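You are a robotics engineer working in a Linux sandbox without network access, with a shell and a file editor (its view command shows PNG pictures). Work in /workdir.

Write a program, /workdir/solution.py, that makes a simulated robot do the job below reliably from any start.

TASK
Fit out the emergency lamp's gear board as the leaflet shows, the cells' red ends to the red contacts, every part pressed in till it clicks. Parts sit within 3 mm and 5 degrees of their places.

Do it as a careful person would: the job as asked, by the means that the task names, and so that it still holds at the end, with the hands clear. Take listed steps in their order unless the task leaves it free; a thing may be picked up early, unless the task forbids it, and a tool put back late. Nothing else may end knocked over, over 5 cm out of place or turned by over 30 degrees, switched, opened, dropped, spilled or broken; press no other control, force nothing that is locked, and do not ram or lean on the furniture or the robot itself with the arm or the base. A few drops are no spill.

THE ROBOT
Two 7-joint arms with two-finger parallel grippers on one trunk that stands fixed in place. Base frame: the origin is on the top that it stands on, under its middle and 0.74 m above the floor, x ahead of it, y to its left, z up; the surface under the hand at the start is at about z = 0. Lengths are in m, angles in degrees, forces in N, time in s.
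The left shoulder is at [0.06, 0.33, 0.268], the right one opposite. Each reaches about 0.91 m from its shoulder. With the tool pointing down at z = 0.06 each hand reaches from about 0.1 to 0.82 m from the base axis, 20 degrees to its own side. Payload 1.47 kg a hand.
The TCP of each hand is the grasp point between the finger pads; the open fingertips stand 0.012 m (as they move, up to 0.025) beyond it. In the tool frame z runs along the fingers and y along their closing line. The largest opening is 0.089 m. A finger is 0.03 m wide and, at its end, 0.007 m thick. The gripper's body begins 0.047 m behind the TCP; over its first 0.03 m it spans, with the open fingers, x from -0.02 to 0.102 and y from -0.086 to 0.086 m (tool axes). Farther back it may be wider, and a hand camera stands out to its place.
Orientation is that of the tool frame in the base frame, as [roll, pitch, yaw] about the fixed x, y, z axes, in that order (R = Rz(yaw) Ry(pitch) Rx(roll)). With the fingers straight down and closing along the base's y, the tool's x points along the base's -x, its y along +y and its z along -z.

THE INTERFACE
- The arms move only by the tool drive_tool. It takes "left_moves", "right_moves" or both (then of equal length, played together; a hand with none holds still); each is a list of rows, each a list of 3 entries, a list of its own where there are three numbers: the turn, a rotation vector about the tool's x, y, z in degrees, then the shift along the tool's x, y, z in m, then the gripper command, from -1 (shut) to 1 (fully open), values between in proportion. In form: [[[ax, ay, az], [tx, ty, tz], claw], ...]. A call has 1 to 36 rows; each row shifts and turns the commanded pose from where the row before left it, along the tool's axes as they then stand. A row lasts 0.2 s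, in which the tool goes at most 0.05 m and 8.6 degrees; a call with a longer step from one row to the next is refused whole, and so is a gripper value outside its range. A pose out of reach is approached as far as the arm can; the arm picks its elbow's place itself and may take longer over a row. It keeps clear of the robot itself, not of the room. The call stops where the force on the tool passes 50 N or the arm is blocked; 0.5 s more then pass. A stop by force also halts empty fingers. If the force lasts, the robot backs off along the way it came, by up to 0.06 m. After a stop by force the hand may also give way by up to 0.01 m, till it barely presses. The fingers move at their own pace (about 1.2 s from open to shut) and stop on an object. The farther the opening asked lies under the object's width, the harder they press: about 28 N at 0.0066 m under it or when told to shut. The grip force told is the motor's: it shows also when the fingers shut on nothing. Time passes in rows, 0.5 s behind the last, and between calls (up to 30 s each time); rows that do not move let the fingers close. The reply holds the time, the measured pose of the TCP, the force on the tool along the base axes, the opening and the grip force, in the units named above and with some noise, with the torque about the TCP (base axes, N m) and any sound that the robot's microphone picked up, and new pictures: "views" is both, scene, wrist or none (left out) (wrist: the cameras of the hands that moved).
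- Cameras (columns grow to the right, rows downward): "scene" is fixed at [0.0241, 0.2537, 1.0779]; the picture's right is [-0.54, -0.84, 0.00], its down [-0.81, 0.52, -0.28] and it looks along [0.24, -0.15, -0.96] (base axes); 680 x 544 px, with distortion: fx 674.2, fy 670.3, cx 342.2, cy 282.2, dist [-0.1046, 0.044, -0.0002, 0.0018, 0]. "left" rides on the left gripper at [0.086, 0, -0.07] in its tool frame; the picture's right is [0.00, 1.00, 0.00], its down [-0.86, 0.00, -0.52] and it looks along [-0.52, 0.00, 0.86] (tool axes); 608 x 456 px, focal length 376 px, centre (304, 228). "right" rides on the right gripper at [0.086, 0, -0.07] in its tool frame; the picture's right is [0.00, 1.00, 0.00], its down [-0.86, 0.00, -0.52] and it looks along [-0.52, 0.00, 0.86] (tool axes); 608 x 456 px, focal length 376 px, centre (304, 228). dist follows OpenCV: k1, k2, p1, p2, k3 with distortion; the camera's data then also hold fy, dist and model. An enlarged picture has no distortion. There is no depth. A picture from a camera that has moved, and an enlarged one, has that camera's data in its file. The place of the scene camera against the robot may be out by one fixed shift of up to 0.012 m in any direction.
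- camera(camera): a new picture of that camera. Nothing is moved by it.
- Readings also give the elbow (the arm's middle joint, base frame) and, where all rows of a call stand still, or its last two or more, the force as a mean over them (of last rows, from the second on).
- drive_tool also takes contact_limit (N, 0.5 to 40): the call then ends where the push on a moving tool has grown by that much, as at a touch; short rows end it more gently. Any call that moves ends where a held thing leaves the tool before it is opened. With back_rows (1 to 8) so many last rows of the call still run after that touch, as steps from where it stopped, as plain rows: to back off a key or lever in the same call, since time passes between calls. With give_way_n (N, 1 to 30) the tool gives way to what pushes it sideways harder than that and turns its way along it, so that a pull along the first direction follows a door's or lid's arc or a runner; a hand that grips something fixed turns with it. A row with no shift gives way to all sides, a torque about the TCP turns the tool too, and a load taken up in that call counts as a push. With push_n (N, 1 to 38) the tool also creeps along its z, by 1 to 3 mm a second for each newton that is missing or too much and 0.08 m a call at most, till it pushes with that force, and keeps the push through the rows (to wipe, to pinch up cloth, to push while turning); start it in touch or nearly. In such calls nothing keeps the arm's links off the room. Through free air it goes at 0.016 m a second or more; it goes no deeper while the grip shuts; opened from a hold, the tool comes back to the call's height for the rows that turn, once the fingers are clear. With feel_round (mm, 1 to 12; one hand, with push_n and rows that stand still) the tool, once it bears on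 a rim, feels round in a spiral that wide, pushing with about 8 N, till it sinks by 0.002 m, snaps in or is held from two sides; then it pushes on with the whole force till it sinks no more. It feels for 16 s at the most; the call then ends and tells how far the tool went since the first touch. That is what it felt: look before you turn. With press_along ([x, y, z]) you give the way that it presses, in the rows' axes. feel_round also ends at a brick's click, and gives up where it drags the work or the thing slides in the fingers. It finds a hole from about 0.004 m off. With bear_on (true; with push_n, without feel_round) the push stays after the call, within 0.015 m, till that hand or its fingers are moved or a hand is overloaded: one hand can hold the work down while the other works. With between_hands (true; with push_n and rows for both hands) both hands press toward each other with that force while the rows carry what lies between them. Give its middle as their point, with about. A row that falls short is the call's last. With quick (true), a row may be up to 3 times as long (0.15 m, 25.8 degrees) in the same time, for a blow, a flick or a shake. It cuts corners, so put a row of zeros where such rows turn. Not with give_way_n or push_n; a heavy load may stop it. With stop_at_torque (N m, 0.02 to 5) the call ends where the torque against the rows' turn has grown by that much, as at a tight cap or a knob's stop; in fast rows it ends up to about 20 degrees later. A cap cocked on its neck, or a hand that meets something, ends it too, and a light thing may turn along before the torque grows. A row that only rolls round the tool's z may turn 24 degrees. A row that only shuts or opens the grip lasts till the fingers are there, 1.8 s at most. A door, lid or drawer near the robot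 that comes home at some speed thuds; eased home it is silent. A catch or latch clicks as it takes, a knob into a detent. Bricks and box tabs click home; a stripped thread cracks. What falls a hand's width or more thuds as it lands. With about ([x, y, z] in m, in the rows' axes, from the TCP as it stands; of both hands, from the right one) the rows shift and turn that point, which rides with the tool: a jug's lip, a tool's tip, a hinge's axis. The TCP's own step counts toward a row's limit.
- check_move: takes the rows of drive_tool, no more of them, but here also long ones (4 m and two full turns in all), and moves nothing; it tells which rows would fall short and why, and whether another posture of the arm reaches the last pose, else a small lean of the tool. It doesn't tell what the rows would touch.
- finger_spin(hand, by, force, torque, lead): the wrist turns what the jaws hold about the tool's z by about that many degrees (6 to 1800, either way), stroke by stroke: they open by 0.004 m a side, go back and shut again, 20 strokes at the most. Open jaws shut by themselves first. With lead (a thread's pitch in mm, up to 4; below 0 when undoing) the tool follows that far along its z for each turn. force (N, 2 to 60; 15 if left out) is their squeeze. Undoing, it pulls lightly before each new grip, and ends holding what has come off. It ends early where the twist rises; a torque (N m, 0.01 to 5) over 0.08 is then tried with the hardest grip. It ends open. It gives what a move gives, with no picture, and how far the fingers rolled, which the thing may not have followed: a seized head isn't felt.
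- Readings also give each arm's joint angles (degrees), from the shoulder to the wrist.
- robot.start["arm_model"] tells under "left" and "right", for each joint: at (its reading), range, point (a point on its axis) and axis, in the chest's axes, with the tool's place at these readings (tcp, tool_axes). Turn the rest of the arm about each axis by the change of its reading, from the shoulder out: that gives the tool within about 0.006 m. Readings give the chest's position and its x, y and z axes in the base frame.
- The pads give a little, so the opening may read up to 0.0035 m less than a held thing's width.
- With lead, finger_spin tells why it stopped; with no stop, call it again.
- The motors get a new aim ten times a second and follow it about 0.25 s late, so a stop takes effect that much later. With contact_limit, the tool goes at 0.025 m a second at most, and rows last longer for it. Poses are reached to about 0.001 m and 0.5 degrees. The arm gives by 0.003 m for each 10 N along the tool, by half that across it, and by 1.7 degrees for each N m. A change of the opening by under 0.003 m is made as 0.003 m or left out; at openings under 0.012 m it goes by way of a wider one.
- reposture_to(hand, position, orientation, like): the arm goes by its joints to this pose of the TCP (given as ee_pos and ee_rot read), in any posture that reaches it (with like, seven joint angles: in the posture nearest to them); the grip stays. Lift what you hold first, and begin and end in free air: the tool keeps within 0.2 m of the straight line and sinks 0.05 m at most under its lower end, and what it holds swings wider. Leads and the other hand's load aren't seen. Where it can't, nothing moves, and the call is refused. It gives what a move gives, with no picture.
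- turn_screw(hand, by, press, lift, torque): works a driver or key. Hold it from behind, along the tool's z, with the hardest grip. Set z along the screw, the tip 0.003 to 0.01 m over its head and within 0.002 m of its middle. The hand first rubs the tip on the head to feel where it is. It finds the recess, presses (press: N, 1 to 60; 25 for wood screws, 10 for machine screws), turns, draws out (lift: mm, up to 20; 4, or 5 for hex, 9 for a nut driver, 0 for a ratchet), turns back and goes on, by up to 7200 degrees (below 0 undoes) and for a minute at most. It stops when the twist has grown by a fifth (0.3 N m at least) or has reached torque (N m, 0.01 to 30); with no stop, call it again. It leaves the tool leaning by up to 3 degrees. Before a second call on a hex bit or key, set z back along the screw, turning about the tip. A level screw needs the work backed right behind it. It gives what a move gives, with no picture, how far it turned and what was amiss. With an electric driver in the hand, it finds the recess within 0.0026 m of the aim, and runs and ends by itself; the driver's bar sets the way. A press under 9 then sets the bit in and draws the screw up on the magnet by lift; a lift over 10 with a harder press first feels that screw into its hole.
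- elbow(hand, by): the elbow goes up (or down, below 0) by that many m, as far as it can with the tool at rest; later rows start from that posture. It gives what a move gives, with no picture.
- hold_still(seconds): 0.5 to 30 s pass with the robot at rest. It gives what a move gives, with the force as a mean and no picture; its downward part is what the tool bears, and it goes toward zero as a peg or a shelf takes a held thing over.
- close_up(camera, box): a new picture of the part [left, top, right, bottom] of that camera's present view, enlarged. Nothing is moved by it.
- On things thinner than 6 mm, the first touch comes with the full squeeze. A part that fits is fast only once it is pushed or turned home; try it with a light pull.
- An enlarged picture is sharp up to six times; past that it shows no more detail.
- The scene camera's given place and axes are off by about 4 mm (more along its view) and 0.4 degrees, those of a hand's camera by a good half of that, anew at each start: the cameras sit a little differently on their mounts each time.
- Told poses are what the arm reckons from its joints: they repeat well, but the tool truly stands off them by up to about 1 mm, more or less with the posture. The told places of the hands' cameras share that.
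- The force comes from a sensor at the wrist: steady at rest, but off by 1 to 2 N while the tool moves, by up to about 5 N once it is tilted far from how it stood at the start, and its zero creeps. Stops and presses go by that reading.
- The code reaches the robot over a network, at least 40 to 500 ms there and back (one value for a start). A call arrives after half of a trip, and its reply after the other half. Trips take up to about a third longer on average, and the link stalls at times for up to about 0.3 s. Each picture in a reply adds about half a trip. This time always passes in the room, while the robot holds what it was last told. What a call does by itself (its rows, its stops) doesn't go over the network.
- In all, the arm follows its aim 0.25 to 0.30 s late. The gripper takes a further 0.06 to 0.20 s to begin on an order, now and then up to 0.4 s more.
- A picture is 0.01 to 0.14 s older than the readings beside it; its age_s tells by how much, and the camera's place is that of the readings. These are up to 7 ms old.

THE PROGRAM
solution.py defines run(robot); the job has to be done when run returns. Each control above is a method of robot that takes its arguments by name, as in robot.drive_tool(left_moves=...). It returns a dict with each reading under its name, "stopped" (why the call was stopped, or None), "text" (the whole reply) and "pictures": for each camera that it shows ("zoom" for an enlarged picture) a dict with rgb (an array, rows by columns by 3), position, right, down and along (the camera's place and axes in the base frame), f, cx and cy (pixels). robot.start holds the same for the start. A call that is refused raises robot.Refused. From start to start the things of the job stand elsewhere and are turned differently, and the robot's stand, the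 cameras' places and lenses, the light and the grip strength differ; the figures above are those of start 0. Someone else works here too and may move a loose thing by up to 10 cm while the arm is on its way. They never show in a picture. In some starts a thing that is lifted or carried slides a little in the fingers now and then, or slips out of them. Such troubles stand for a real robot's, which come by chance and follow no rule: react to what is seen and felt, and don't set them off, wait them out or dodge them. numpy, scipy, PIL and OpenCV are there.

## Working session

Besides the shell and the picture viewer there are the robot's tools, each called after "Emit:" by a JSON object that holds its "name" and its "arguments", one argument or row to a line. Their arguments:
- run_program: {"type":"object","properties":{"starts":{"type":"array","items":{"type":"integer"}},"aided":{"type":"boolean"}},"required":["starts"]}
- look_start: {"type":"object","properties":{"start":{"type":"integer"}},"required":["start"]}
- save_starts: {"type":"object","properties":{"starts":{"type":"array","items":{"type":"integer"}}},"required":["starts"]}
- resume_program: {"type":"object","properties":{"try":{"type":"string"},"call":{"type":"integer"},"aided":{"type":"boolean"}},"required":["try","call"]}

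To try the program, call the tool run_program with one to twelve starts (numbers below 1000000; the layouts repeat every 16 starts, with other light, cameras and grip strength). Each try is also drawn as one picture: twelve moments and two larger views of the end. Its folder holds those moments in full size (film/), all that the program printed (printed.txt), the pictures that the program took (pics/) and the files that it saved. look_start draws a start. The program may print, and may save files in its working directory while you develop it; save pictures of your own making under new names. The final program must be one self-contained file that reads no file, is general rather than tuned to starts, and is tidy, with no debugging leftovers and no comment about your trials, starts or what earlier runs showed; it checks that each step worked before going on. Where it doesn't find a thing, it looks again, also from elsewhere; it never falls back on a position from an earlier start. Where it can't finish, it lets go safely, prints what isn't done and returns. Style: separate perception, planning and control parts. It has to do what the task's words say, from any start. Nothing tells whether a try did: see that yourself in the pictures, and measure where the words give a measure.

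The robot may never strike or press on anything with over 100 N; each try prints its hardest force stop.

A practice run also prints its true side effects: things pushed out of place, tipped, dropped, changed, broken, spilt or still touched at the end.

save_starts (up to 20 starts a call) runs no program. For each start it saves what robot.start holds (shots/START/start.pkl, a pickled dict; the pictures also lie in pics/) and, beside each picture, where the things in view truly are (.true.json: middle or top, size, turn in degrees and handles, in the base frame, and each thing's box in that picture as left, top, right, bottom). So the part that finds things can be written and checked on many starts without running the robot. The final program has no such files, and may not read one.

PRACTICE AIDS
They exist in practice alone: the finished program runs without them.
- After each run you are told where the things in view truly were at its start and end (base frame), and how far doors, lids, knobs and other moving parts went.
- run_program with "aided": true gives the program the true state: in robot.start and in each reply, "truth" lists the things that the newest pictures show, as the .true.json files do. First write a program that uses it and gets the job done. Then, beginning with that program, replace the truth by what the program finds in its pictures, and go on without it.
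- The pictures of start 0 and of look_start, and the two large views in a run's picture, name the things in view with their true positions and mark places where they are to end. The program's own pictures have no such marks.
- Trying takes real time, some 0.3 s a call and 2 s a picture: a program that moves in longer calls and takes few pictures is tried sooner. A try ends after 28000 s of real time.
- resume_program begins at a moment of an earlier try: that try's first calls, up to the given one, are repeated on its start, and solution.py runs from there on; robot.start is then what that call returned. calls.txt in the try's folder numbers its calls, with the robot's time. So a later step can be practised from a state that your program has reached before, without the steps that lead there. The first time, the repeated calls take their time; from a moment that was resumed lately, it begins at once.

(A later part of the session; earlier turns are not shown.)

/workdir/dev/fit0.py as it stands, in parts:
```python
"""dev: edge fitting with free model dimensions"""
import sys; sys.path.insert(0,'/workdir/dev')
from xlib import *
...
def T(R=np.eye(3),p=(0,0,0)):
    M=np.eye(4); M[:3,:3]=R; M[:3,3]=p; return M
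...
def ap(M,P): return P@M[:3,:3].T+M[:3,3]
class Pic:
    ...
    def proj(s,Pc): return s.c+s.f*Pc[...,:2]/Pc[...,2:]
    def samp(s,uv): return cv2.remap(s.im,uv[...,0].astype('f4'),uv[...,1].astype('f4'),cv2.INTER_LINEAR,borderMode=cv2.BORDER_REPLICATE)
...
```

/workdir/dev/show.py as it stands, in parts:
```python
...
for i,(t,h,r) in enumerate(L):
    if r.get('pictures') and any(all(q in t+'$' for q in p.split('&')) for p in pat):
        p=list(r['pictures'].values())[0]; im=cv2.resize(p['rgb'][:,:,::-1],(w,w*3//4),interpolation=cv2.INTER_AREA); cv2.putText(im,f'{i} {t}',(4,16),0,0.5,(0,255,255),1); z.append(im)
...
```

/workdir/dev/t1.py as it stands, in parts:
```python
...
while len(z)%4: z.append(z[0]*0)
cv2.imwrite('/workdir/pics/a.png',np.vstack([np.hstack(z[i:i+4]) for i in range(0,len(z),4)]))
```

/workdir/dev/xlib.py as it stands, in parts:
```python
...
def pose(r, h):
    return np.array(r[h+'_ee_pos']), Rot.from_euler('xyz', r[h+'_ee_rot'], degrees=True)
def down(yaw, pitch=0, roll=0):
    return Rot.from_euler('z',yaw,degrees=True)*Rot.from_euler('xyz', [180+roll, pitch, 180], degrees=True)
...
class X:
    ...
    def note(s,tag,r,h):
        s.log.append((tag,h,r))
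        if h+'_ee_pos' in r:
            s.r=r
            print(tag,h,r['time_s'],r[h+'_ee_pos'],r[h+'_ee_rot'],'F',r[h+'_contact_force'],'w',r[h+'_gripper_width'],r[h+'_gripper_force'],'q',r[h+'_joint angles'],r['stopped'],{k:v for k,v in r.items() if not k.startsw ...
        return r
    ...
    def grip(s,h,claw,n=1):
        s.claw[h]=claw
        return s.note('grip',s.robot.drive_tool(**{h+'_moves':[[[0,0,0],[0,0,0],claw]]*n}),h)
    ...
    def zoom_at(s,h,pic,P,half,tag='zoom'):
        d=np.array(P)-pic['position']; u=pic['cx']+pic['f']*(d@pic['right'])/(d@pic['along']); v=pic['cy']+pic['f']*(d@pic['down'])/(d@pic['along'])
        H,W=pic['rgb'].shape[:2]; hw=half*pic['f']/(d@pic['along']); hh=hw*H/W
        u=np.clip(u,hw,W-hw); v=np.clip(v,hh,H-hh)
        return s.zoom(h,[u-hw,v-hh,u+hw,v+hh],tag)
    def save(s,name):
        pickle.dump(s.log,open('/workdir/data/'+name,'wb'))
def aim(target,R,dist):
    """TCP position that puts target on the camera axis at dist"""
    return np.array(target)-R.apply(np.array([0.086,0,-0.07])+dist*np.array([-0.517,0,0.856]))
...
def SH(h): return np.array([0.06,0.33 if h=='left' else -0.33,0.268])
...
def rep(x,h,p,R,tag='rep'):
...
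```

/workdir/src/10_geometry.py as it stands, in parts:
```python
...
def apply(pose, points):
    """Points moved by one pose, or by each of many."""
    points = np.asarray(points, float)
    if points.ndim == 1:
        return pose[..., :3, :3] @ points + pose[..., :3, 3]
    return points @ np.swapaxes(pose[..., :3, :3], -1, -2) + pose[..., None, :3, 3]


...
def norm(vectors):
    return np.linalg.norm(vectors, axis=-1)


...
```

Emit:
{"name": "resume_program", "arguments": {
  "try": "009_start14",
  "call": 160
}}

```text
start 14: the program ran to its end; ended at 236 s after 10 calls; force stops 0; side effects: gear relay0 is still touched; picture: runs/011_start14/film.png
truly, at the start (base frame, m): gear board middle [0.38, 0.031, 0.022], turned -96.0 degrees; charger module middle [0.394, -0.312, 0.019], turned -92.0 degrees; plug-in relay middle [0.399, -0.197, 0.019], turned -91.0 degrees; plug-in relay middle [0.323, -0.334, 0.019], turned -94.0 degrees; mains fuse middle [0.33, -0.2, 0.016], turned -90.0 degrees; battery fuse middle [0.26, -0.27, 0.016], turned -95.0 degrees; narrow terminal block middle [0.255, -0.333, 0.015], turned -88.0 degrees; medium terminal block middle [0.326, -0.268, 0.015], turned -97.0 degrees; wide terminal block middle [0.261, -0.198, 0.015], turned -87.0 degrees; battery cell middle [0.47, 0.228, 0.009], turned -12.0 degrees; battery cell middle [0.076, 0.187, 0.009], turned -67.0 degrees; battery cell middle [0.176, 0.024, 0.009], turned -2.0 degrees; cell clamp bar middle [0.471, 0.34, 0.005], turned -93.0 degrees; test button cap middle [0.306, 0.433, 0.007], turned 9.0 degrees; leaflet middle [0.608, -0.036, 0.133], turned -90.0 degrees; component tray middle [0.326, -0.264, 0.006], turned -92.0 degrees
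truly, at the end (base frame, m): gear board middle [0.378, 0.029, 0.022], turned -97.0 degrees; charger module middle [0.42, 0.012, 0.027], turned -97.0 degrees; plug-in relay middle [0.412, -0.042, 0.026], turned -96.0 degrees; mains fuse middle [0.33, -0.2, 0.016], turned -90.0 degrees; wide terminal block middle [0.26, -0.198, 0.015], turned -87.0 degrees; battery cell middle [0.388, 0.104, 0.024], turned -97.0 degrees; battery cell middle [0.076, 0.187, 0.009], turned -67.0 degrees; battery cell middle [0.176, 0.024, 0.009], turned -2.0 degrees; cell clamp bar middle [0.388, 0.104, 0.038], turned -97.0 degrees; test button cap middle [0.379, -0.084, 0.019], turned 67.0 degrees; leaflet middle [0.608, -0.036, 0.133], turned -90.0 degrees; component tray middle [0.326, -0.264, 0.006], turned -92.0 degrees; cell rack middle [0.31, 0.265, 0.005], turned -90.0 degrees
still {} 210.1 [0.4162, -0.0397, 0.0516] [-179.9, 0.2, -95.9] [-0.4, 1.7, 0.7] None {}
feel {'push_n': 12, 'feel_round': 3} 223.9 [0.4116, -0.0419, 0.0481] [-179.2, 0.2, -96.0] [0.3, 1.0, 1.3] stopped in row 3 (right hand): it sank and bears again, or is held from two sides; the commanded pose is now the measured one {'the right tool went since the first touch': [-0.0046, -0.0023, -0.0036]}
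still {} 225.2 [0.4116, -0.0419, 0.0482] [-179.2, 0.2, -96.0] [0.0, 0.1, 0.8] None {}
push {} 226.6 [0.4117, -0.0416, 0.048] [-179.1, 0.2, -96.0] [-0.3, -0.8, 5.7] None {}
push {} 228.1 [0.4119, -0.0415, 0.0479] [-179.0, 0.4, -96.0] [-1.0, -0.7, 10.7] None {}
push {} 229.6 [0.4118, -0.0416, 0.0479] [-178.7, 0.6, -96.0] [-0.6, 0.0, 15.1] None {}
push {} 231.1 [0.4118, -0.0416, 0.0477] [-178.6, 0.7, -96.0] [-1.6, -1.3, 20.7] None {}
push {} 232.5 [0.4117, -0.0417, 0.0465] [-178.6, 0.7, -96.0] [-0.3, -0.1, 23.7] None {'heard': 'snap'}
push {} 234.0 [0.4117, -0.0417, 0.0464] [-178.5, 0.8, -96.1] [-0.8, -1.1, 28.9] None {}
push {} 235.5 [0.4116, -0.0418, 0.0463] [-178.3, 1.0, -96.1] [-1.9, -2.9, 34.2] None {}
```

Emit:
{"name": "resume_program", "arguments": {
  "try": "009_start14",
  "call": 91
}}

```text
start 14: the program ran to its end; ended at 141 s after 11 calls; force stops 0; side effects: gear button is still touched; picture: runs/012_start14/film.png
truly, at the start (base frame, m): gear board middle [0.38, 0.031, 0.022], turned -96.0 degrees; charger module middle [0.394, -0.312, 0.019], turned -92.0 degrees; plug-in relay middle [0.399, -0.197, 0.019], turned -91.0 degrees; plug-in relay middle [0.323, -0.334, 0.019], turned -94.0 degrees; mains fuse middle [0.33, -0.2, 0.016], turned -90.0 degrees; battery fuse middle [0.26, -0.27, 0.016], turned -95.0 degrees; narrow terminal block middle [0.255, -0.333, 0.015], turned -88.0 degrees; medium terminal block middle [0.326, -0.268, 0.015], turned -97.0 degrees; wide terminal block middle [0.261, -0.198, 0.015], turned -87.0 degrees; battery cell middle [0.47, 0.228, 0.009], turned -12.0 degrees; battery cell middle [0.076, 0.187, 0.009], turned -67.0 degrees; battery cell middle [0.176, 0.024, 0.009], turned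 -2.0 degrees; cell clamp bar middle [0.471, 0.34, 0.005], turned -93.0 degrees; test button cap middle [0.306, 0.433, 0.007], turned 9.0 degrees; leaflet middle [0.608, -0.036, 0.133], turned -90.0 degrees; component tray middle [0.326, -0.264, 0.006], turned -92.0 degrees
truly, at the end (base frame, m): gear board middle [0.38, 0.032, 0.022], turned -96.0 degrees; charger module middle [0.394, -0.312, 0.019], turned -92.0 degrees; plug-in relay middle [0.399, -0.197, 0.019], turned -91.0 degrees; plug-in relay middle [0.323, -0.334, 0.019], turned -94.0 degrees; mains fuse middle [0.33, -0.2, 0.016], turned -90.0 degrees; battery fuse middle [0.26, -0.27, 0.016], turned -95.0 degrees; narrow terminal block middle [0.255, -0.333, 0.015], turned -88.0 degrees; medium terminal block middle [0.326, -0.268, 0.015], turned -97.0 degrees; wide terminal block middle [0.261, -0.198, 0.015], turned -87.0 degrees; battery cell middle [0.388, 0.106, 0.024], turned -96.0 degrees; battery cell middle [0.076, 0.187, 0.009], turned -67.0 degrees; battery cell middle [0.176, 0.024, 0.009], turned -2.0 degrees; cell clamp bar middle [0.388, 0.106, 0.038], turned -96.0 degrees; test button cap middle [0.369, -0.064, 0.024], turned 5.0 degrees; component tray middle [0.326, -0.264, 0.006], turned -92.0 degrees; leaflet middle [0.608, -0.036, 0.133], turned -90.0 degrees
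still {} 124.1 [0.3711, -0.0664, 0.0535] [-179.9, 0.0, 174.1] [0.0, 0.7, 0.9] None {}
feel {'push_n': 12, 'feel_round': 3} 127.8 [0.3681, -0.0644, 0.0462] [-179.6, 0.4, 174.0] [-0.4, 0.1, 1.2] stopped in row 3 (left hand): it sank and bears again, or is held from two sides; the commanded pose is now the measured one {'the left tool went since the first touch': [-0.0029, 0.002, -0.0071], 'heard': 'snap'}
still {} 129.2 [0.3681, -0.0644, 0.0462] [-179.6, 0.4, 174.0] [-0.5, 0.5, 0.6] None {}
push {} 130.7 [0.3681, -0.0644, 0.0462] [-179.5, 0.4, 174.0] [-1.7, 1.4, 5.5] None {}
push {} 132.2 [0.368, -0.0642, 0.0462] [-179.2, 0.7, 174.0] [-0.5, 0.3, 8.9] None {}
push {} 133.6 [0.3679, -0.0642, 0.0461] [-179.1, 0.8, 173.9] [-1.9, 1.4, 13.8] None {}
push {} 135.1 [0.3679, -0.0641, 0.0461] [-179.1, 1.0, 173.9] [-1.9, 2.4, 19.1] None {}
push {} 136.6 [0.3677, -0.064, 0.046] [-178.9, 1.3, 173.9] [-0.6, 1.7, 22.5] None {}
push {} 138.1 [0.3676, -0.0639, 0.044] [-178.8, 1.4, 173.9] [-0.4, 0.7, 24.6] None {}
push {} 139.5 [0.3673, -0.0638, 0.0424] [-178.5, 1.7, 173.9] [1.9, -2.2, 24.4] None {}
push {} 141.0 [0.367, -0.0637, 0.0388] [-178.6, 1.7, 173.9] [1.6, -3.0, 23.2] None {}
```

```bash
cd /workdir && grep -B3 -A1 "^SEAT" runs/009_start14/printed.txt | cut -c1-150 | sed -E 's/F \[.*q /q /'; grep -A1 "^  want" runs/009_start14/printed.txt | cut -c1-190 | sed -E 's/F \[.*q /q /' | head -30
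```

```text
go left 24.8 [0.3887, 0.1068, 0.0643] [179.9, 0.3, 84.2] q [24.1, 3.6, 9.9, 143.8, -0.7, 32.5, 118.8] None {"left jo
settle left 25.9 [0.3877, 0.1065, 0.0643] [-179.8, -0.2, 84.2] q [24.2, 3.7, 10.0, 143.6, -1.4, 33.1, 119.6] None {"
settle left 26.9 [0.3878, 0.1065, 0.0641] [-179.9, -0.2, 83.7] q [24.2, 3.7, 10.0, 143.6, -1.4, 33.0, 119.1] None {"
SEAT z 0.0422
touch left 30.3 [0.3879, 0.1068, 0.049] [179.9, 0.3, 83.7] q [24.1, 5.9, 9.8, 144.3, -1.6, 29.7, 119.0] stopped in r
--
go left 68.1 [0.3875, 0.1067, 0.0824] [-179.9, 0.0, 174.1] q [30.9, 0.7, 3.3, 143.3, 0.1, 36.0, -151.7] None {"left jo
settle left 69.2 [0.3889, 0.1068, 0.0828] [179.7, -0.2, 173.7] q [30.9, 1.0, 3.3, 142.7, -0.4, 36.7, -151.7] None {"le
settle left 70.2 [0.3876, 0.1067, 0.0824] [-179.9, 0.0, 174.1] q [30.9, 0.7, 3.3, 143.3, 0.1, 36.0, -151.7] None {"lef
SEAT z 0.0605
touch left 74.0 [0.3881, 0.1063, 0.0624] [-179.9, 0.0, 174.1] q [30.8, 3.9, 3.5, 143.8, -0.3, 32.3, -151.4] stopped in 
--
go left 115.9 [0.3702, -0.0651, 0.0692] [-179.9, 0.0, 174.1] q [48.3, 19.2, 3.7, 120.7, -1.8, 40.1, -132.8] None {"le
settle left 117.0 [0.3693, -0.0667, 0.0678] [-179.9, 0.0, 174.1] q [48.4, 19.4, 3.7, 120.5, -1.8, 40.0, -132.6] None 
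settle left 118.1 [0.3704, -0.065, 0.0691] [179.7, -0.2, 173.6] q [48.3, 19.5, 3.7, 120.2, -2.0, 40.8, -133.1] None {
SEAT z 0.046700000000000005
touch left 121.6 [0.3708, -0.0665, 0.0533] [-179.9, 0.0, 174.1] q [48.1, 21.3, 3.9, 120.6, -2.1, 38.0, -132.5] stoppe
--
go right 162.8 [0.4219, 0.0153, 0.0691] [-179.7, -0.3, -96.0] q [42.0, 18.9, 1.9, 121.0, -1.7, 40.2, 141.0] None {"r
settle right 163.9 [0.422, 0.0151, 0.0689] [-179.9, 0.1, -96.0] q [41.6, 18.8, 2.1, 121.2, -1.0, 39.8, 140.4] None 
settle right 165.0 [0.4224, 0.0153, 0.0699] [179.6, -0.1, -96.0] q [41.5, 19.0, 2.1, 120.7, -0.7, 40.6, 140.1] None
SEAT z 0.0472
touch right 168.4 [0.4212, 0.0143, 0.0514] [-180.0, 0.2, -96.0] q [41.7, 20.8, 2.0, 121.8, -1.0, 37.2, 140.4] stoppe
--
go right 201.9 [0.4161, -0.0405, 0.0699] [-179.9, 0.1, -96.4] q [39.7, 12.3, -0.6, 130.6, 0.1, 37.0, 135.4] None {"r
settle right 202.9 [0.4167, -0.0392, 0.0687] [-179.9, 0.1, -95.8] q [39.7, 12.7, -0.5, 130.3, 0.1, 36.9, 135.0] None
settle right 204.1 [0.4159, -0.0394, 0.0698] [179.7, -0.1, -96.4] q [39.7, 12.6, -0.5, 130.0, 0.4, 37.6, 135.3] Non
SEAT z 0.0472
touch right 207.7 [0.416, -0.0392, 0.0514] [-179.9, 0.1, -95.9] q [39.7, 14.9, -0.4, 130.8, 0.2, 34.1, 135.0] stopped
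--
go right 240.2 [0.3794, 0.0304, 0.0697] [179.9, 0.0, -96.3] q [49.6, 16.0, -1.2, 125.3, 0.7, 38.7, 144.2] None {"rig
settle right 241.2 [0.3802, 0.0318, 0.0687] [179.9, 0.0, -95.8] q [49.6, 16.3, -1.1, 125.0, 0.7, 38.7, 143.8] None {
settle right 242.3 [0.3799, 0.031, 0.0697] [-179.7, -0.1, -96.1] q [49.9, 16.0, -1.4, 125.3, 0.1, 38.6, 144.7] None {"
SEAT z 0.0472
touch right 246.0 [0.3801, 0.0318, 0.0491] [-179.8, 0.0, -96.1] q [49.8, 18.7, -1.2, 125.6, 0.4, 35.6, 144.4] stopped
--
go right 280.5 [0.3264, -0.0618, 0.0696] [-179.9, 0.0, -95.7] q [42.7, -0.5, 2.5, 147.5, -0.1, 32.9, 141.0] None {"ri
settle right 281.5 [0.3264, -0.0618, 0.0695] [-179.9, 0.0, -96.2] q [42.7, -0.4, 2.5, 147.5, -0.1, 32.9, 141.4] None {"
settle right 282.6 [0.3259, -0.0607, 0.0684] [-179.9, 0.0, -96.2] q [42.8, -0.2, 2.6, 147.4, -0.1, 32.7, 141.6] None {
SEAT z 0.0472
touch right 286.1 [0.3273, -0.0607, 0.0516] [-179.9, 0.0, -95.7] q [42.6, 2.8, 2.6, 147.6, -0.4, 29.5, 141.2] stopped 
  want [ 0.3  -0.36  0.35] [ 172.9 -104.3    0.   113.6    0.1  170.7   -7. ] dq 135.0 dt 1.9
rep right 1.9 [0.2996, -0.3605, 0.3495] [-179.9, 0.0, -179.9] q [61.9, -64.7, -32.5, 131.4, -30.5, 106.8, -143.1] None {}
  want [0.47   0.228  0.0982] [ -42.3    5.2   56.2  137.1   -6.7   40.2 -173. ] dq 82.0 dt 2.6
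rep left 4.5 [0.4697, 0.2274, 0.098] [-180.0, 0.0, 168.0] q [-40.2, 5.0, 54.2, 137.2, -6.2, 40.0, -173.3] None {}
--
  want [0.388  0.1067 0.1122] [ 30.5  -3.4   3.8 141.7   0.3  41.6 118. ] dq 293.0 dt 7.8
rep left 23.4 [0.3874, 0.1063, 0.1121] [-180.0, -0.1, 83.8] q [24.4, -3.4, 10.0, 141.8, 0.7, 41.6, 117.6] None {}
--
  want [0.471  0.34   0.0967] [ 60.7   2.5 -62.  139.6   3.5  39.3 173. ] dq 72.0 dt 3.5
rep left 47.8 [0.4707, 0.3402, 0.097] [-179.9, -0.1, 177.1] q [58.7, 2.4, -60.1, 139.5, 3.4, 39.5, 173.0] None {}
--
  want [0.388  0.1067 0.1305] [  31.9   -5.6    2.4  140.6    0.3   45.  -152. ] dq 293.0 dt 7.8
rep left 66.6 [0.3879, 0.1069, 0.1304] [-179.9, 0.0, 174.1] q [31.0, -5.6, 3.2, 140.6, 0.6, 44.9, -152.1] None {}
--
  want [0.306  0.433  0.0992] [-23.2 -28.8   0.5 167.1   0.4  41.7 157. ] dq 309.0 dt 8.0
rep left 96.3 [0.3054, 0.4333, 0.0991] [179.9, 0.1, 179.9] q [-24.4, -29.0, 1.9, 167.3, 1.3, 41.6, 156.2] None {}
--
  want [ 0.3698 -0.066   0.1167] [  51.8   14.2    0.2  118.6   -0.1   47.2 -134. ] dq 289.0 dt 7.7
rep left 114.4 [0.3693, -0.0664, 0.1166] [-179.9, 0.0, 174.0] q [48.8, 14.2, 3.4, 118.7, -1.1, 47.1, -133.2] None {}
--
  want [0.3  0.36 0.35] [ 172.9 -104.3    0.   113.6    0.1  170.7   -7. ] dq 126.0 dt 3.4
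rep left 140.2 [0.2999, 0.3608, 0.35] [-179.9, 0.2, -179.9] q [46.4, -57.3, -28.0, 132.7, -23.7, 100.0, -154.1] None {}
  want [ 0.394  -0.312   0.1102] [  2.8 -14.9   0.3 153.9   0.1  41.   95. ] dq 238.0 dt 5.8
rep right 146.0 [0.3939, -0.3116, 0.11] [-180.0, -0.2, -92.0] q [3.5, -14.9, -0.2, 153.9, -0.5, 41.0, 95.6] None {}
--
  want [0.4219 0.0148 0.1172] [ 42.   13.7   1.7 119.2  -0.5  47.1 140. ] dq 45.0 dt 3.8
rep right 160.6 [0.422, 0.0138, 0.1172] [179.9, 0.2, -96.0] q [41.4, 13.5, 2.2, 119.4, -0.5, 47.0, 139.8] None {}
--
  want [ 0.399  -0.197   0.1102] [ 19.1  -9.1   2.3 148.3   0.6  40.8 112. ] dq 29.0 dt 3.5
rep right 186.4 [0.3992, -0.1956, 0.1098] [-179.8, 0.1, -91.2] q [20.2, -9.0, 1.4, 148.3, 0.4, 40.5, 112.5] None {}
```

```bash
cd /workdir && cat > solution.py <<'E'
import sys; sys.path.insert(0,'/workdir/dev')
from xlib import *
def run(robot):
    x=X(robot); h='right'
    Z=[[0,0,0],[0,0,0],1]
    R=down(84); p=np.array([0.40,-0.0,0.16])
    rep(x,'left',[0.3,0.40,0.3],down(40))
    rep(x,h,p,R)
    u=p-SH(h); u[2]=0; u/=np.linalg.norm(u); t=np.cross([0,0,1],u); A=np.array([u,t,[0,0,1]])
    cmd=np.zeros(3)
    def mv(d,n=1,extra=0,**kw):
        nonlocal cmd
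        d=np.array(d)/1000; cmd=cmd+d
        r=robot.drive_tool(right_moves=[[[0,0,0],R.inv().apply(A.T@d/n).tolist(),1]]*n+[Z]*extra,**kw)
        pp,RR=pose(r,h)
        print('cmd',(cmd*1000).round(2),'err',((A@(pp-p)-cmd)*1000).round(2),np.degrees(A@(RR*R.inv()).as_rotvec()).round(2),r[h+'_joint angles'],n,extra,kw)
    mv([0,0,0])
    for i in range(3): mv([0,0,-3])
    for i in range(6): mv([0,0.3,0])
    for i in range(6): mv([0,-0.3,0])
    for i in range(5): mv([0.3,0,0])
    for i in range(5): mv([-0.3,0,0])
    for d in (0.5,0.5,0.5,-0.5,-0.5,0,0): mv([0,d,-2])
    for d in (0.5,0.5,0.5,-0.5,-0.5,0,0): mv([d,0,-2])
    mv([0,0,0],extra=5); mv([0,0,0],extra=10)
    for k in range(3): mv([0,0,-6],n=6)
    for k in range(3): mv([0,0,-6],n=2,contact_limit=3)
    mv([0,0,20]); mv([0,0,0]); mv([0,0,-20],n=10); mv([0,3,0],n=10); mv([0,-3,0],n=10); mv([0,3,0],n=1); mv([0,-3,0],n=1)
E
```

```text
(no output)
```

Emit:
{"name": "run_program", "arguments": {
  "starts": [14],
  "aided": true
}}

```text
start 14: the program ran to its end; ended at 82 s after 57 calls; force stops 0; side effects: none; picture: runs/013_start14/film.png
truly, at the start (base frame, m): gear board middle [0.38, 0.031, 0.022], turned -96.0 degrees; charger module middle [0.394, -0.312, 0.019], turned -92.0 degrees; plug-in relay middle [0.399, -0.197, 0.019], turned -91.0 degrees; plug-in relay middle [0.323, -0.334, 0.019], turned -94.0 degrees; mains fuse middle [0.33, -0.2, 0.016], turned -90.0 degrees; battery fuse middle [0.26, -0.27, 0.016], turned -95.0 degrees; narrow terminal block middle [0.255, -0.333, 0.015], turned -88.0 degrees; medium terminal block middle [0.326, -0.268, 0.015], turned -97.0 degrees; wide terminal block middle [0.261, -0.198, 0.015], turned -87.0 degrees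; battery cell middle [0.47, 0.228, 0.009], turned -12.0 degrees; battery cell middle [0.076, 0.187, 0.009], turned -67.0 degrees; battery cell middle [0.176, 0.024, 0.009], turned -2.0 degrees; cell clamp bar middle [0.471, 0.34, 0.005], turned -93.0 degrees; test button cap middle [0.306, 0.433, 0.007], turned 9.0 degrees; leaflet middle [0.608, -0.036, 0.133], turned -90.0 degrees; component tray middle [0.326, -0.264, 0.006], turned -92.0 degrees
truly, at the end (base frame, m): gear board middle [0.38, 0.031, 0.022], turned -96.0 degrees; charger module middle [0.394, -0.312, 0.019], turned -92.0 degrees; mains fuse middle [0.33, -0.2, 0.016], turned -90.0 degrees; wide terminal block middle [0.261, -0.198, 0.015], turned -87.0 degrees; battery cell middle [0.47, 0.228, 0.009], turned -12.0 degrees; battery cell middle [0.076, 0.187, 0.009], turned -67.0 degrees; battery cell middle [0.176, 0.024, 0.009], turned -2.0 degrees; cell clamp bar middle [0.471, 0.34, 0.005], turned -93.0 degrees; test button cap middle [0.306, 0.433, 0.007], turned 9.0 degrees; leaflet middle [0.608, -0.036, 0.133], turned -90.0 degrees; component tray middle [0.326, -0.264, 0.006], turned -92.0 degrees; cell rack middle [0.31, 0.265, 0.005], turned -90.0 degrees
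[-0.14  0.01  0.  ] [48.6, 7.9, -4.3, 124.0, 0.6, 48.1, 139.9] 1 0 {}
cmd [  1.5   0.5 -29. ] err [-0.38  0.51 -0.3 ] [-0.14  0.01  0.  ] [48.5, 8.2, -4.3, 124.1, 0.6, 47.8, 139.8] 1 0 {}
cmd [  1.    0.5 -31. ] err [ 0.26  0.37 -0.2 ] [-0.14  0.01  0.  ] [48.5, 8.4, -4.3, 124.2, 0.6, 47.5, 139.8] 1 0 {}
cmd [  0.5   0.5 -33. ] err [-0.72 -0.15 -0.1 ] [-0.14  0.01  0.  ] [48.5, 8.3, -4.3, 124.6, 0.6, 47.1, 139.8] 1 0 {}
cmd [  0.5   0.5 -35. ] err [-0.44 -0.   -0.4 ] [-0.14  0.01  0.  ] [48.5, 8.6, -4.3, 124.7, 0.7, 46.8, 139.8] 1 0 {}
cmd [  0.5   0.5 -37. ] err [-0.44  0.14 -0.2 ] [-0.14  0.01  0.  ] [48.5, 8.8, -4.3, 124.8, 0.7, 46.5, 139.7] 1 0 {}
cmd [  0.5   0.5 -37. ] err [-0.3   0.14  0.  ] [-0.14  0.01  0.  ] [48.5, 8.8, -4.3, 124.8, 0.7, 46.5, 139.7] 1 5 {}
cmd [  0.5   0.5 -37. ] err [-0.3   0.14  0.  ] [-0.14  0.01  0.  ] [48.5, 8.8, -4.3, 124.8, 0.7, 46.5, 139.7] 1 10 {}
cmd [  0.5   0.5 -43. ] err [-0.44 -0.   -0.2 ] [-0.14  0.01  0.  ] [48.4, 9.4, -4.2, 125.1, 0.8, 45.5, 139.7] 6 0 {}
cmd [  0.5   0.5 -49. ] err [ 0.06 -0.07 -0.4 ] [-0.14  0.01  0.  ] [48.4, 10.1, -4.2, 125.4, 0.8, 44.6, 139.7] 6 0 {}
cmd [  0.5   0.5 -55. ] err [-0.01 -0.14 -0.5 ] [-0.14  0.01  0.  ] [48.3, 10.8, -4.2, 125.7, 0.9, 43.6, 139.6] 6 0 {}
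cmd [  0.5   0.5 -61. ] err [ 0.06 -0.07  0.3 ] [-0.14  0.01  0.  ] [48.3, 11.4, -4.1, 125.9, 1.0, 42.8, 139.6] 2 0 {'contact_limit': 3}
cmd [  0.5   0.5 -67. ] err [-0.37  0.07  0.2 ] [-0.14  0.01  0.  ] [48.3, 12.0, -4.1, 126.2, 1.0, 41.8, 139.5] 2 0 {'contact_limit': 3}
cmd [  0.5   0.5 -73. ] err [ 0.13 -0.28  0.3 ] [-0.14  0.01  0.  ] [48.2, 12.8, -4.0, 126.4, 1.1, 41.0, 139.4] 2 0 {'contact_limit': 3}
cmd [  0.5   0.5 -53. ] err [-0.51  0.07  0.  ] [-0.14  0.01  0.  ] [48.3, 10.4, -4.1, 125.7, 0.8, 43.9, 139.7] 1 0 {}
cmd [  0.5   0.5 -53. ] err [-0.02  0.43  0.1 ] [-0.14  0.01  0.  ] [48.3, 10.5, -4.0, 125.6, 0.8, 44.0, 139.7] 1 0 {}
cmd [  0.5   0.5 -73. ] err [-0.22 -0.21 -0.3 ] [-0.14  0.01  0.  ] [48.1, 12.7, -3.9, 126.5, 1.1, 40.9, 139.5] 10 0 {}
cmd [  0.5   3.5 -73. ] err [ 0.02 -0.52  0.1 ] [-0.14  0.01  0.  ] [48.3, 12.7, -3.8, 126.5, 1.0, 40.8, 139.9] 10 0 {}
cmd [  0.5   0.5 -73. ] err [-0.23  0.07 -0.2 ] [-0.14  0.01  0.  ] [48.1, 12.7, -3.9, 126.5, 1.1, 40.8, 139.5] 10 0 {}
cmd [  0.5   3.5 -73. ] err [-0.13 -0.1  -0.2 ] [-0.14  0.01  0.  ] [48.3, 12.7, -3.8, 126.5, 1.0, 40.8, 139.9] 1 0 {}
cmd [  0.5   0.5 -73. ] err [-0.09  0.21 -0.2 ] [-0.14  0.01  0.  ] [48.1, 12.8, -3.9, 126.5, 1.1, 40.8, 139.5] 1 0 {}
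```

```bash
cd /workdir && grep ^cmd runs/$(ls runs | tail -1)/printed.txt | head -40
```

```text
cmd [0. 0. 0.] err [ 0.21  0.07 -0.1 ] [-0.14  0.01  0.  ] [48.7, 5.4, -4.6, 122.3, 0.3, 52.3, 140.0] 1 0 {}
cmd [ 0.  0. -3.] err [ 0.42  0.01 -0.6 ] [-0.14  0.01  0.  ] [48.7, 5.7, -4.6, 122.5, 0.4, 51.8, 139.9] 1 0 {}
cmd [ 0.  0. -6.] err [0.28 0.15 0.5 ] [-0.14  0.01  0.  ] [48.7, 5.9, -4.5, 122.7, 0.4, 51.5, 139.9] 1 0 {}
cmd [ 0.  0. -9.] err [ 0.28  0.29 -0.1 ] [-0.14  0.01  0.  ] [48.6, 6.1, -4.5, 123.0, 0.4, 50.9, 139.9] 1 0 {}
cmd [ 0.   0.3 -9. ] err [ 0.14 -0.02 -0.1 ] [-0.14  0.01  0.  ] [48.7, 6.1, -4.5, 123.0, 0.4, 50.9, 139.9] 1 0 {}
cmd [ 0.   0.6 -9. ] err [ 0.14 -0.32 -0.2 ] [-0.14  0.01  0.  ] [48.7, 6.1, -4.5, 123.0, 0.4, 50.9, 139.9] 1 0 {}
cmd [ 0.   0.9 -9. ] err [ 0.55  0.24 -0.  ] [-0.14  0.01  0.  ] [48.7, 6.2, -4.5, 122.9, 0.4, 50.9, 140.0] 1 0 {}
cmd [ 0.   1.2 -9. ] err [ 0.48 -0.13 -0.1 ] [-0.14  0.01  0.  ] [48.7, 6.2, -4.5, 122.9, 0.4, 50.9, 140.0] 1 0 {}
cmd [ 0.   1.5 -9. ] err [ 0.48 -0.43 -0.1 ] [-0.14  0.01  0.  ] [48.7, 6.2, -4.5, 122.9, 0.4, 50.9, 140.0] 1 0 {}
cmd [ 0.   1.8 -9. ] err [ 0.48 -0.73 -0.1 ] [-0.14  0.01  0.  ] [48.7, 6.2, -4.5, 122.9, 0.4, 50.9, 140.0] 1 0 {}
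cmd [ 0.   1.5 -9. ] err [ 0.48 -0.43 -0.1 ] [-0.14  0.01  0.  ] [48.7, 6.2, -4.5, 122.9, 0.4, 50.9, 140.0] 1 0 {}
cmd [ 0.   1.2 -9. ] err [ 0.48 -0.13 -0.1 ] [-0.14  0.01  0.  ] [48.7, 6.2, -4.5, 122.9, 0.4, 50.9, 140.0] 1 0 {}
cmd [ 0.   0.9 -9. ] err [ 0.48  0.17 -0.1 ] [-0.14  0.01  0.  ] [48.7, 6.2, -4.5, 122.9, 0.4, 50.9, 140.0] 1 0 {}
cmd [ 0.   0.6 -9. ] err [-0.01 -0.18 -0.2 ] [-0.14  0.01  0.  ] [48.6, 6.1, -4.5, 123.0, 0.4, 50.9, 139.9] 1 0 {}
cmd [ 0.   0.3 -9. ] err [-0.01  0.12 -0.1 ] [-0.14  0.01  0.  ] [48.6, 6.1, -4.5, 123.0, 0.4, 50.9, 139.9] 1 0 {}
cmd [ 0.  0. -9.] err [-0.01  0.42 -0.1 ] [-0.14  0.01  0.  ] [48.6, 6.1, -4.5, 123.0, 0.4, 50.9, 139.9] 1 0 {}
cmd [ 0.3  0.  -9. ] err [-0.31  0.42 -0.1 ] [-0.14  0.01  0.  ] [48.6, 6.1, -4.5, 123.0, 0.4, 50.9, 139.9] 1 0 {}
cmd [ 0.6  0.  -9. ] err [-0.61  0.42 -0.1 ] [-0.14  0.01  0.  ] [48.6, 6.1, -4.5, 123.0, 0.4, 50.9, 139.9] 1 0 {}
cmd [ 0.9  0.  -9. ] err [ 0.09 -0.27  0.1 ] [-0.14  0.01  0.  ] [48.6, 6.3, -4.5, 122.8, 0.4, 50.9, 139.8] 1 0 {}
cmd [ 1.2  0.  -9. ] err [-0.28 -0.2   0.1 ] [-0.14  0.01  0.  ] [48.6, 6.3, -4.5, 122.8, 0.4, 50.9, 139.8] 1 0 {}
cmd [ 1.5  0.  -9. ] err [-0.58 -0.2  -0.  ] [-0.14  0.01  0.  ] [48.6, 6.3, -4.5, 122.8, 0.4, 50.9, 139.8] 1 0 {}
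cmd [ 1.2  0.  -9. ] err [-0.28 -0.2   0.1 ] [-0.14  0.01  0.  ] [48.6, 6.3, -4.5, 122.8, 0.4, 50.9, 139.8] 1 0 {}
cmd [ 0.9  0.  -9. ] err [ 0.02 -0.2  -0.  ] [-0.14  0.01  0.  ] [48.6, 6.3, -4.5, 122.8, 0.4, 50.9, 139.8] 1 0 {}
cmd [ 0.6  0.  -9. ] err [ 0.32 -0.2   0.1 ] [-0.14  0.01  0.  ] [48.6, 6.3, -4.5, 122.8, 0.4, 50.9, 139.8] 1 0 {}
cmd [ 0.3  0.  -9. ] err [-0.3   0.28 -0.2 ] [-0.14  0.01  0.  ] [48.6, 6.1, -4.5, 123.1, 0.4, 50.9, 139.9] 1 0 {}
cmd [ 0.  0. -9.] err [ 0.07  0.21 -0.2 ] [-0.14  0.01  0.  ] [48.6, 6.1, -4.5, 123.0, 0.4, 50.9, 139.9] 1 0 {}
cmd [  0.    0.5 -11. ] err [ 0.14 -0.22 -0.5 ] [-0.14  0.01  0.  ] [48.6, 6.3, -4.5, 123.2, 0.4, 50.5, 139.9] 1 0 {}
cmd [  0.   1. -13.] err [ 0.62  0.35 -0.4 ] [-0.14  0.01  0.  ] [48.7, 6.6, -4.4, 123.2, 0.4, 50.2, 140.0] 1 0 {}
cmd [  0.    1.5 -15. ] err [-0.59  0.05 -0.4 ] [-0.14  0.01  0.  ] [48.7, 6.6, -4.4, 123.6, 0.4, 49.9, 140.1] 1 0 {}
cmd [  0.   1. -17.] err [ 0.41 -0.    0.5 ] [-0.14  0.01  0.  ] [48.6, 6.9, -4.4, 123.5, 0.5, 49.7, 140.0] 1 0 {}
cmd [  0.    0.5 -19. ] err [-0.29 -0.22 -0.  ] [-0.14  0.01  0.  ] [48.6, 7.0, -4.4, 123.8, 0.5, 49.3, 139.9] 1 0 {}
cmd [  0.    0.5 -21. ] err [-0.36 -0.01 -0.1 ] [-0.14  0.01  0.  ] [48.6, 7.1, -4.4, 123.9, 0.5, 49.0, 139.9] 1 0 {}
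cmd [  0.    0.5 -23. ] err [-0.14 -0.36  0.  ] [-0.14  0.01  0.  ] [48.5, 7.3, -4.4, 124.0, 0.5, 48.7, 139.8] 1 0 {}
cmd [  0.5   0.5 -25. ] err [ 0.07 -0.77  0.1 ] [-0.14  0.01  0.  ] [48.5, 7.7, -4.4, 124.0, 0.6, 48.4, 139.8] 1 0 {}
cmd [  1.    0.5 -27. ] err [0.33 0.3  0.4 ] [-0.14  0.01  0.  ] [48.6, 7.9, -4.3, 124.0, 0.6, 48.1, 139.9] 1 0 {}
cmd [  1.5   0.5 -29. ] err [-0.38  0.51 -0.3 ] [-0.14  0.01  0.  ] [48.5, 8.2, -4.3, 124.1, 0.6, 47.8, 139.8] 1 0 {}
cmd [  1.    0.5 -31. ] err [ 0.26  0.37 -0.2 ] [-0.14  0.01  0.  ] [48.5, 8.4, -4.3, 124.2, 0.6, 47.5, 139.8] 1 0 {}
cmd [  0.5   0.5 -33. ] err [-0.72 -0.15 -0.1 ] [-0.14  0.01  0.  ] [48.5, 8.3, -4.3, 124.6, 0.6, 47.1, 139.8] 1 0 {}
cmd [  0.5   0.5 -35. ] err [-0.44 -0.   -0.4 ] [-0.14  0.01  0.  ] [48.5, 8.6, -4.3, 124.7, 0.7, 46.8, 139.8] 1 0 {}
cmd [  0.5   0.5 -37. ] err [-0.44  0.14 -0.2 ] [-0.14  0.01  0.  ] [48.5, 8.8, -4.3, 124.8, 0.7, 46.5, 139.7] 1 0 {}
```

```bash
cd /workdir && cat > solution.py <<'E'
import sys; sys.path.insert(0,'/workdir/dev')
from xlib import *
def run(robot):
    x=X(robot)
    p=np.array([0.33,-0.06,0.27])
    rep(x,'right',p,down(90))
    R=down(-90,-59)
    rep(x,'left',aim(p,R,0.28),R)
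    for yaw in (90,180):
        rep(x,'right',p,down(yaw))
        for w in (0.018,0.0,0.07):
            x.grip('right',w/0.0444-1)
            pic=x.pic('left','w'); x.zoom_at('left',pic,p+[0,0,0.015],0.075,'wz')
    x.save('fingers.pkl')
E
```

```text
(no output)
```

Emit:
{"name": "run_program", "arguments": {
  "starts": [14],
  "aided": true
}}

```text
start 14: the program crashed; ended at 7 s after 1 calls; force stops 0; side effects: none; picture: runs/014_start14/film.png
truly, at the start (base frame, m): gear board middle [0.38, 0.031, 0.022], turned -96.0 degrees; charger module middle [0.394, -0.312, 0.019], turned -92.0 degrees; plug-in relay middle [0.399, -0.197, 0.019], turned -91.0 degrees; plug-in relay middle [0.323, -0.334, 0.019], turned -94.0 degrees; mains fuse middle [0.33, -0.2, 0.016], turned -90.0 degrees; battery fuse middle [0.26, -0.27, 0.016], turned -95.0 degrees; narrow terminal block middle [0.255, -0.333, 0.015], turned -88.0 degrees; medium terminal block middle [0.326, -0.268, 0.015], turned -97.0 degrees; wide terminal block middle [0.261, -0.198, 0.015], turned -87.0 degrees; battery cell middle [0.47, 0.228, 0.009], turned -12.0 degrees; battery cell middle [0.076, 0.187, 0.009], turned -67.0 degrees; battery cell middle [0.176, 0.024, 0.009], turned -2.0 degrees; cell clamp bar middle [0.471, 0.34, 0.005], turned -93.0 degrees; test button cap middle [0.306, 0.433, 0.007], turned 9.0 degrees; leaflet middle [0.608, -0.036, 0.133], turned -90.0 degrees; component tray middle [0.326, -0.264, 0.006], turned -92.0 degrees
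truly, at the end (base frame, m): gear board middle [0.38, 0.031, 0.022], turned -96.0 degrees; plug-in relay middle [0.399, -0.197, 0.019], turned -91.0 degrees; mains fuse middle [0.33, -0.2, 0.016], turned -90.0 degrees; battery fuse middle [0.26, -0.27, 0.016], turned -95.0 degrees; wide terminal block middle [0.261, -0.198, 0.015], turned -87.0 degrees; battery cell middle [0.47, 0.228, 0.009], turned -12.0 degrees; battery cell middle [0.076, 0.187, 0.009], turned -67.0 degrees; battery cell middle [0.176, 0.024, 0.009], turned -2.0 degrees; cell clamp bar middle [0.471, 0.34, 0.005], turned -93.0 degrees; test button cap middle [0.306, 0.433, 0.007], turned 9.0 degrees; leaflet middle [0.608, -0.036, 0.133], turned -90.0 degrees; component tray middle [0.326, -0.264, 0.006], turned -92.0 degrees; cell rack middle [0.31, 0.265, 0.005], turned -90.0 degrees
  want [ 0.33 -0.06  0.27] [ 45.  -18.3   0.  128.6   0.   69.8 135. ] dq 277.0 dt 6.4
rep right 6.4 [0.3299, -0.0599, 0.2697] [-179.8, 0.1, -89.9] F [-0.1, -0.2, -0.1] w 0.0888 0.1 q [42.6, -18.5, 2.2, 128.8, 0.6, 69.5, 134.3] None {}
Traceback (most recent call last):
  File "solution.py", line 8, in run
    rep(x,'left',aim(p,R,0.28),R)
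    ~~~^^^^^^^^^^^^^^^^^^^^^^^^^^
  File "/workdir/dev/xlib.py", line 82, in rep
    q=best(h,p,R); t0=x.r['time_s']; q0=np.array(x.r[h+'_joint angles'])
  File "/workdir/dev/xlib.py", line 80, in best
    return q[np.argmin(abs(q[:,2])*0.3+abs(q[:,4]))]
             ~~~~~~~~~^^^^^^^^^^^^^^^^^^^^^^^^^^^^^
ValueError: attempt to get argmin of an empty sequence
```

```bash
cd /workdir && cat > dev/t2.py <<'E'
from fit0 import *
L=pickle.load(open('/workdir/data/fingers.pkl','rb'))
ims=[]
for k,(t,h,r) in enumerate([l for l in L if l[0]=='wz']):
    p=Pic(r['pictures']['zoom']); pp,RR=pose(r,'right'); Tt=T(RR.as_matrix(),pp); M=np.linalg.inv(p.pose)@Tt
    e=np.linalg.inv(M)[:3,3]; print(e.round(3),r['right_gripper_width'])
    a,z=np.meshgrid(np.arange(-0.07,0.07,0.0002),np.arange(-0.075,0.035,0.0002))
    P=np.stack([a*0+np.sign(e[0])*0.012,a,z],-1) if abs(e[0])>abs(e[1]) else np.stack([a,a*0+np.sign(e[1])*(r['right_gripper_width']/2+0.007),z],-1)
    im=p.samp(p.proj(ap(M,P))); im=(255*(im/255)**0.55).astype('u1')[:,:,::-1].copy()
    for v in range(-70,70,10): cv2.line(im,((v+70)*5,0),((v+70)*5,549),(0,160,255) if v==0 else (0,120,120),1); cv2.putText(im,str(v),((v+70)*5+2,545),0,0.4,(0,0,255),1)
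    for v in range(-70,35,10): cv2.line(im,(0,(v+75)*5),(699,(v+75)*5),(0,160,255) if v==0 else (0,120,120),1); cv2.putText(im,str(v),(2,(v+75)*5-2),0,0.4,(0,0,255),1)
    ims.append(im)
cv2.imwrite('/workdir/pics/a.png',np.vstack([np.hstack(ims[:2]),np.hstack(ims[2:4])]))
E
cd dev; python3 t2.py
```

```text
Traceback (most recent call last):
  File "/workdir/dev/t2.py", line 2, in <module>
    L=pickle.load(open('/workdir/data/fingers.pkl','rb'))
                  ~~~~^^^^^^^^^^^^^^^^^^^^^^^^^^^^^^^^^^
FileNotFoundError: [Errno 2] No such file or directory: '/workdir/data/fingers.pkl'
```

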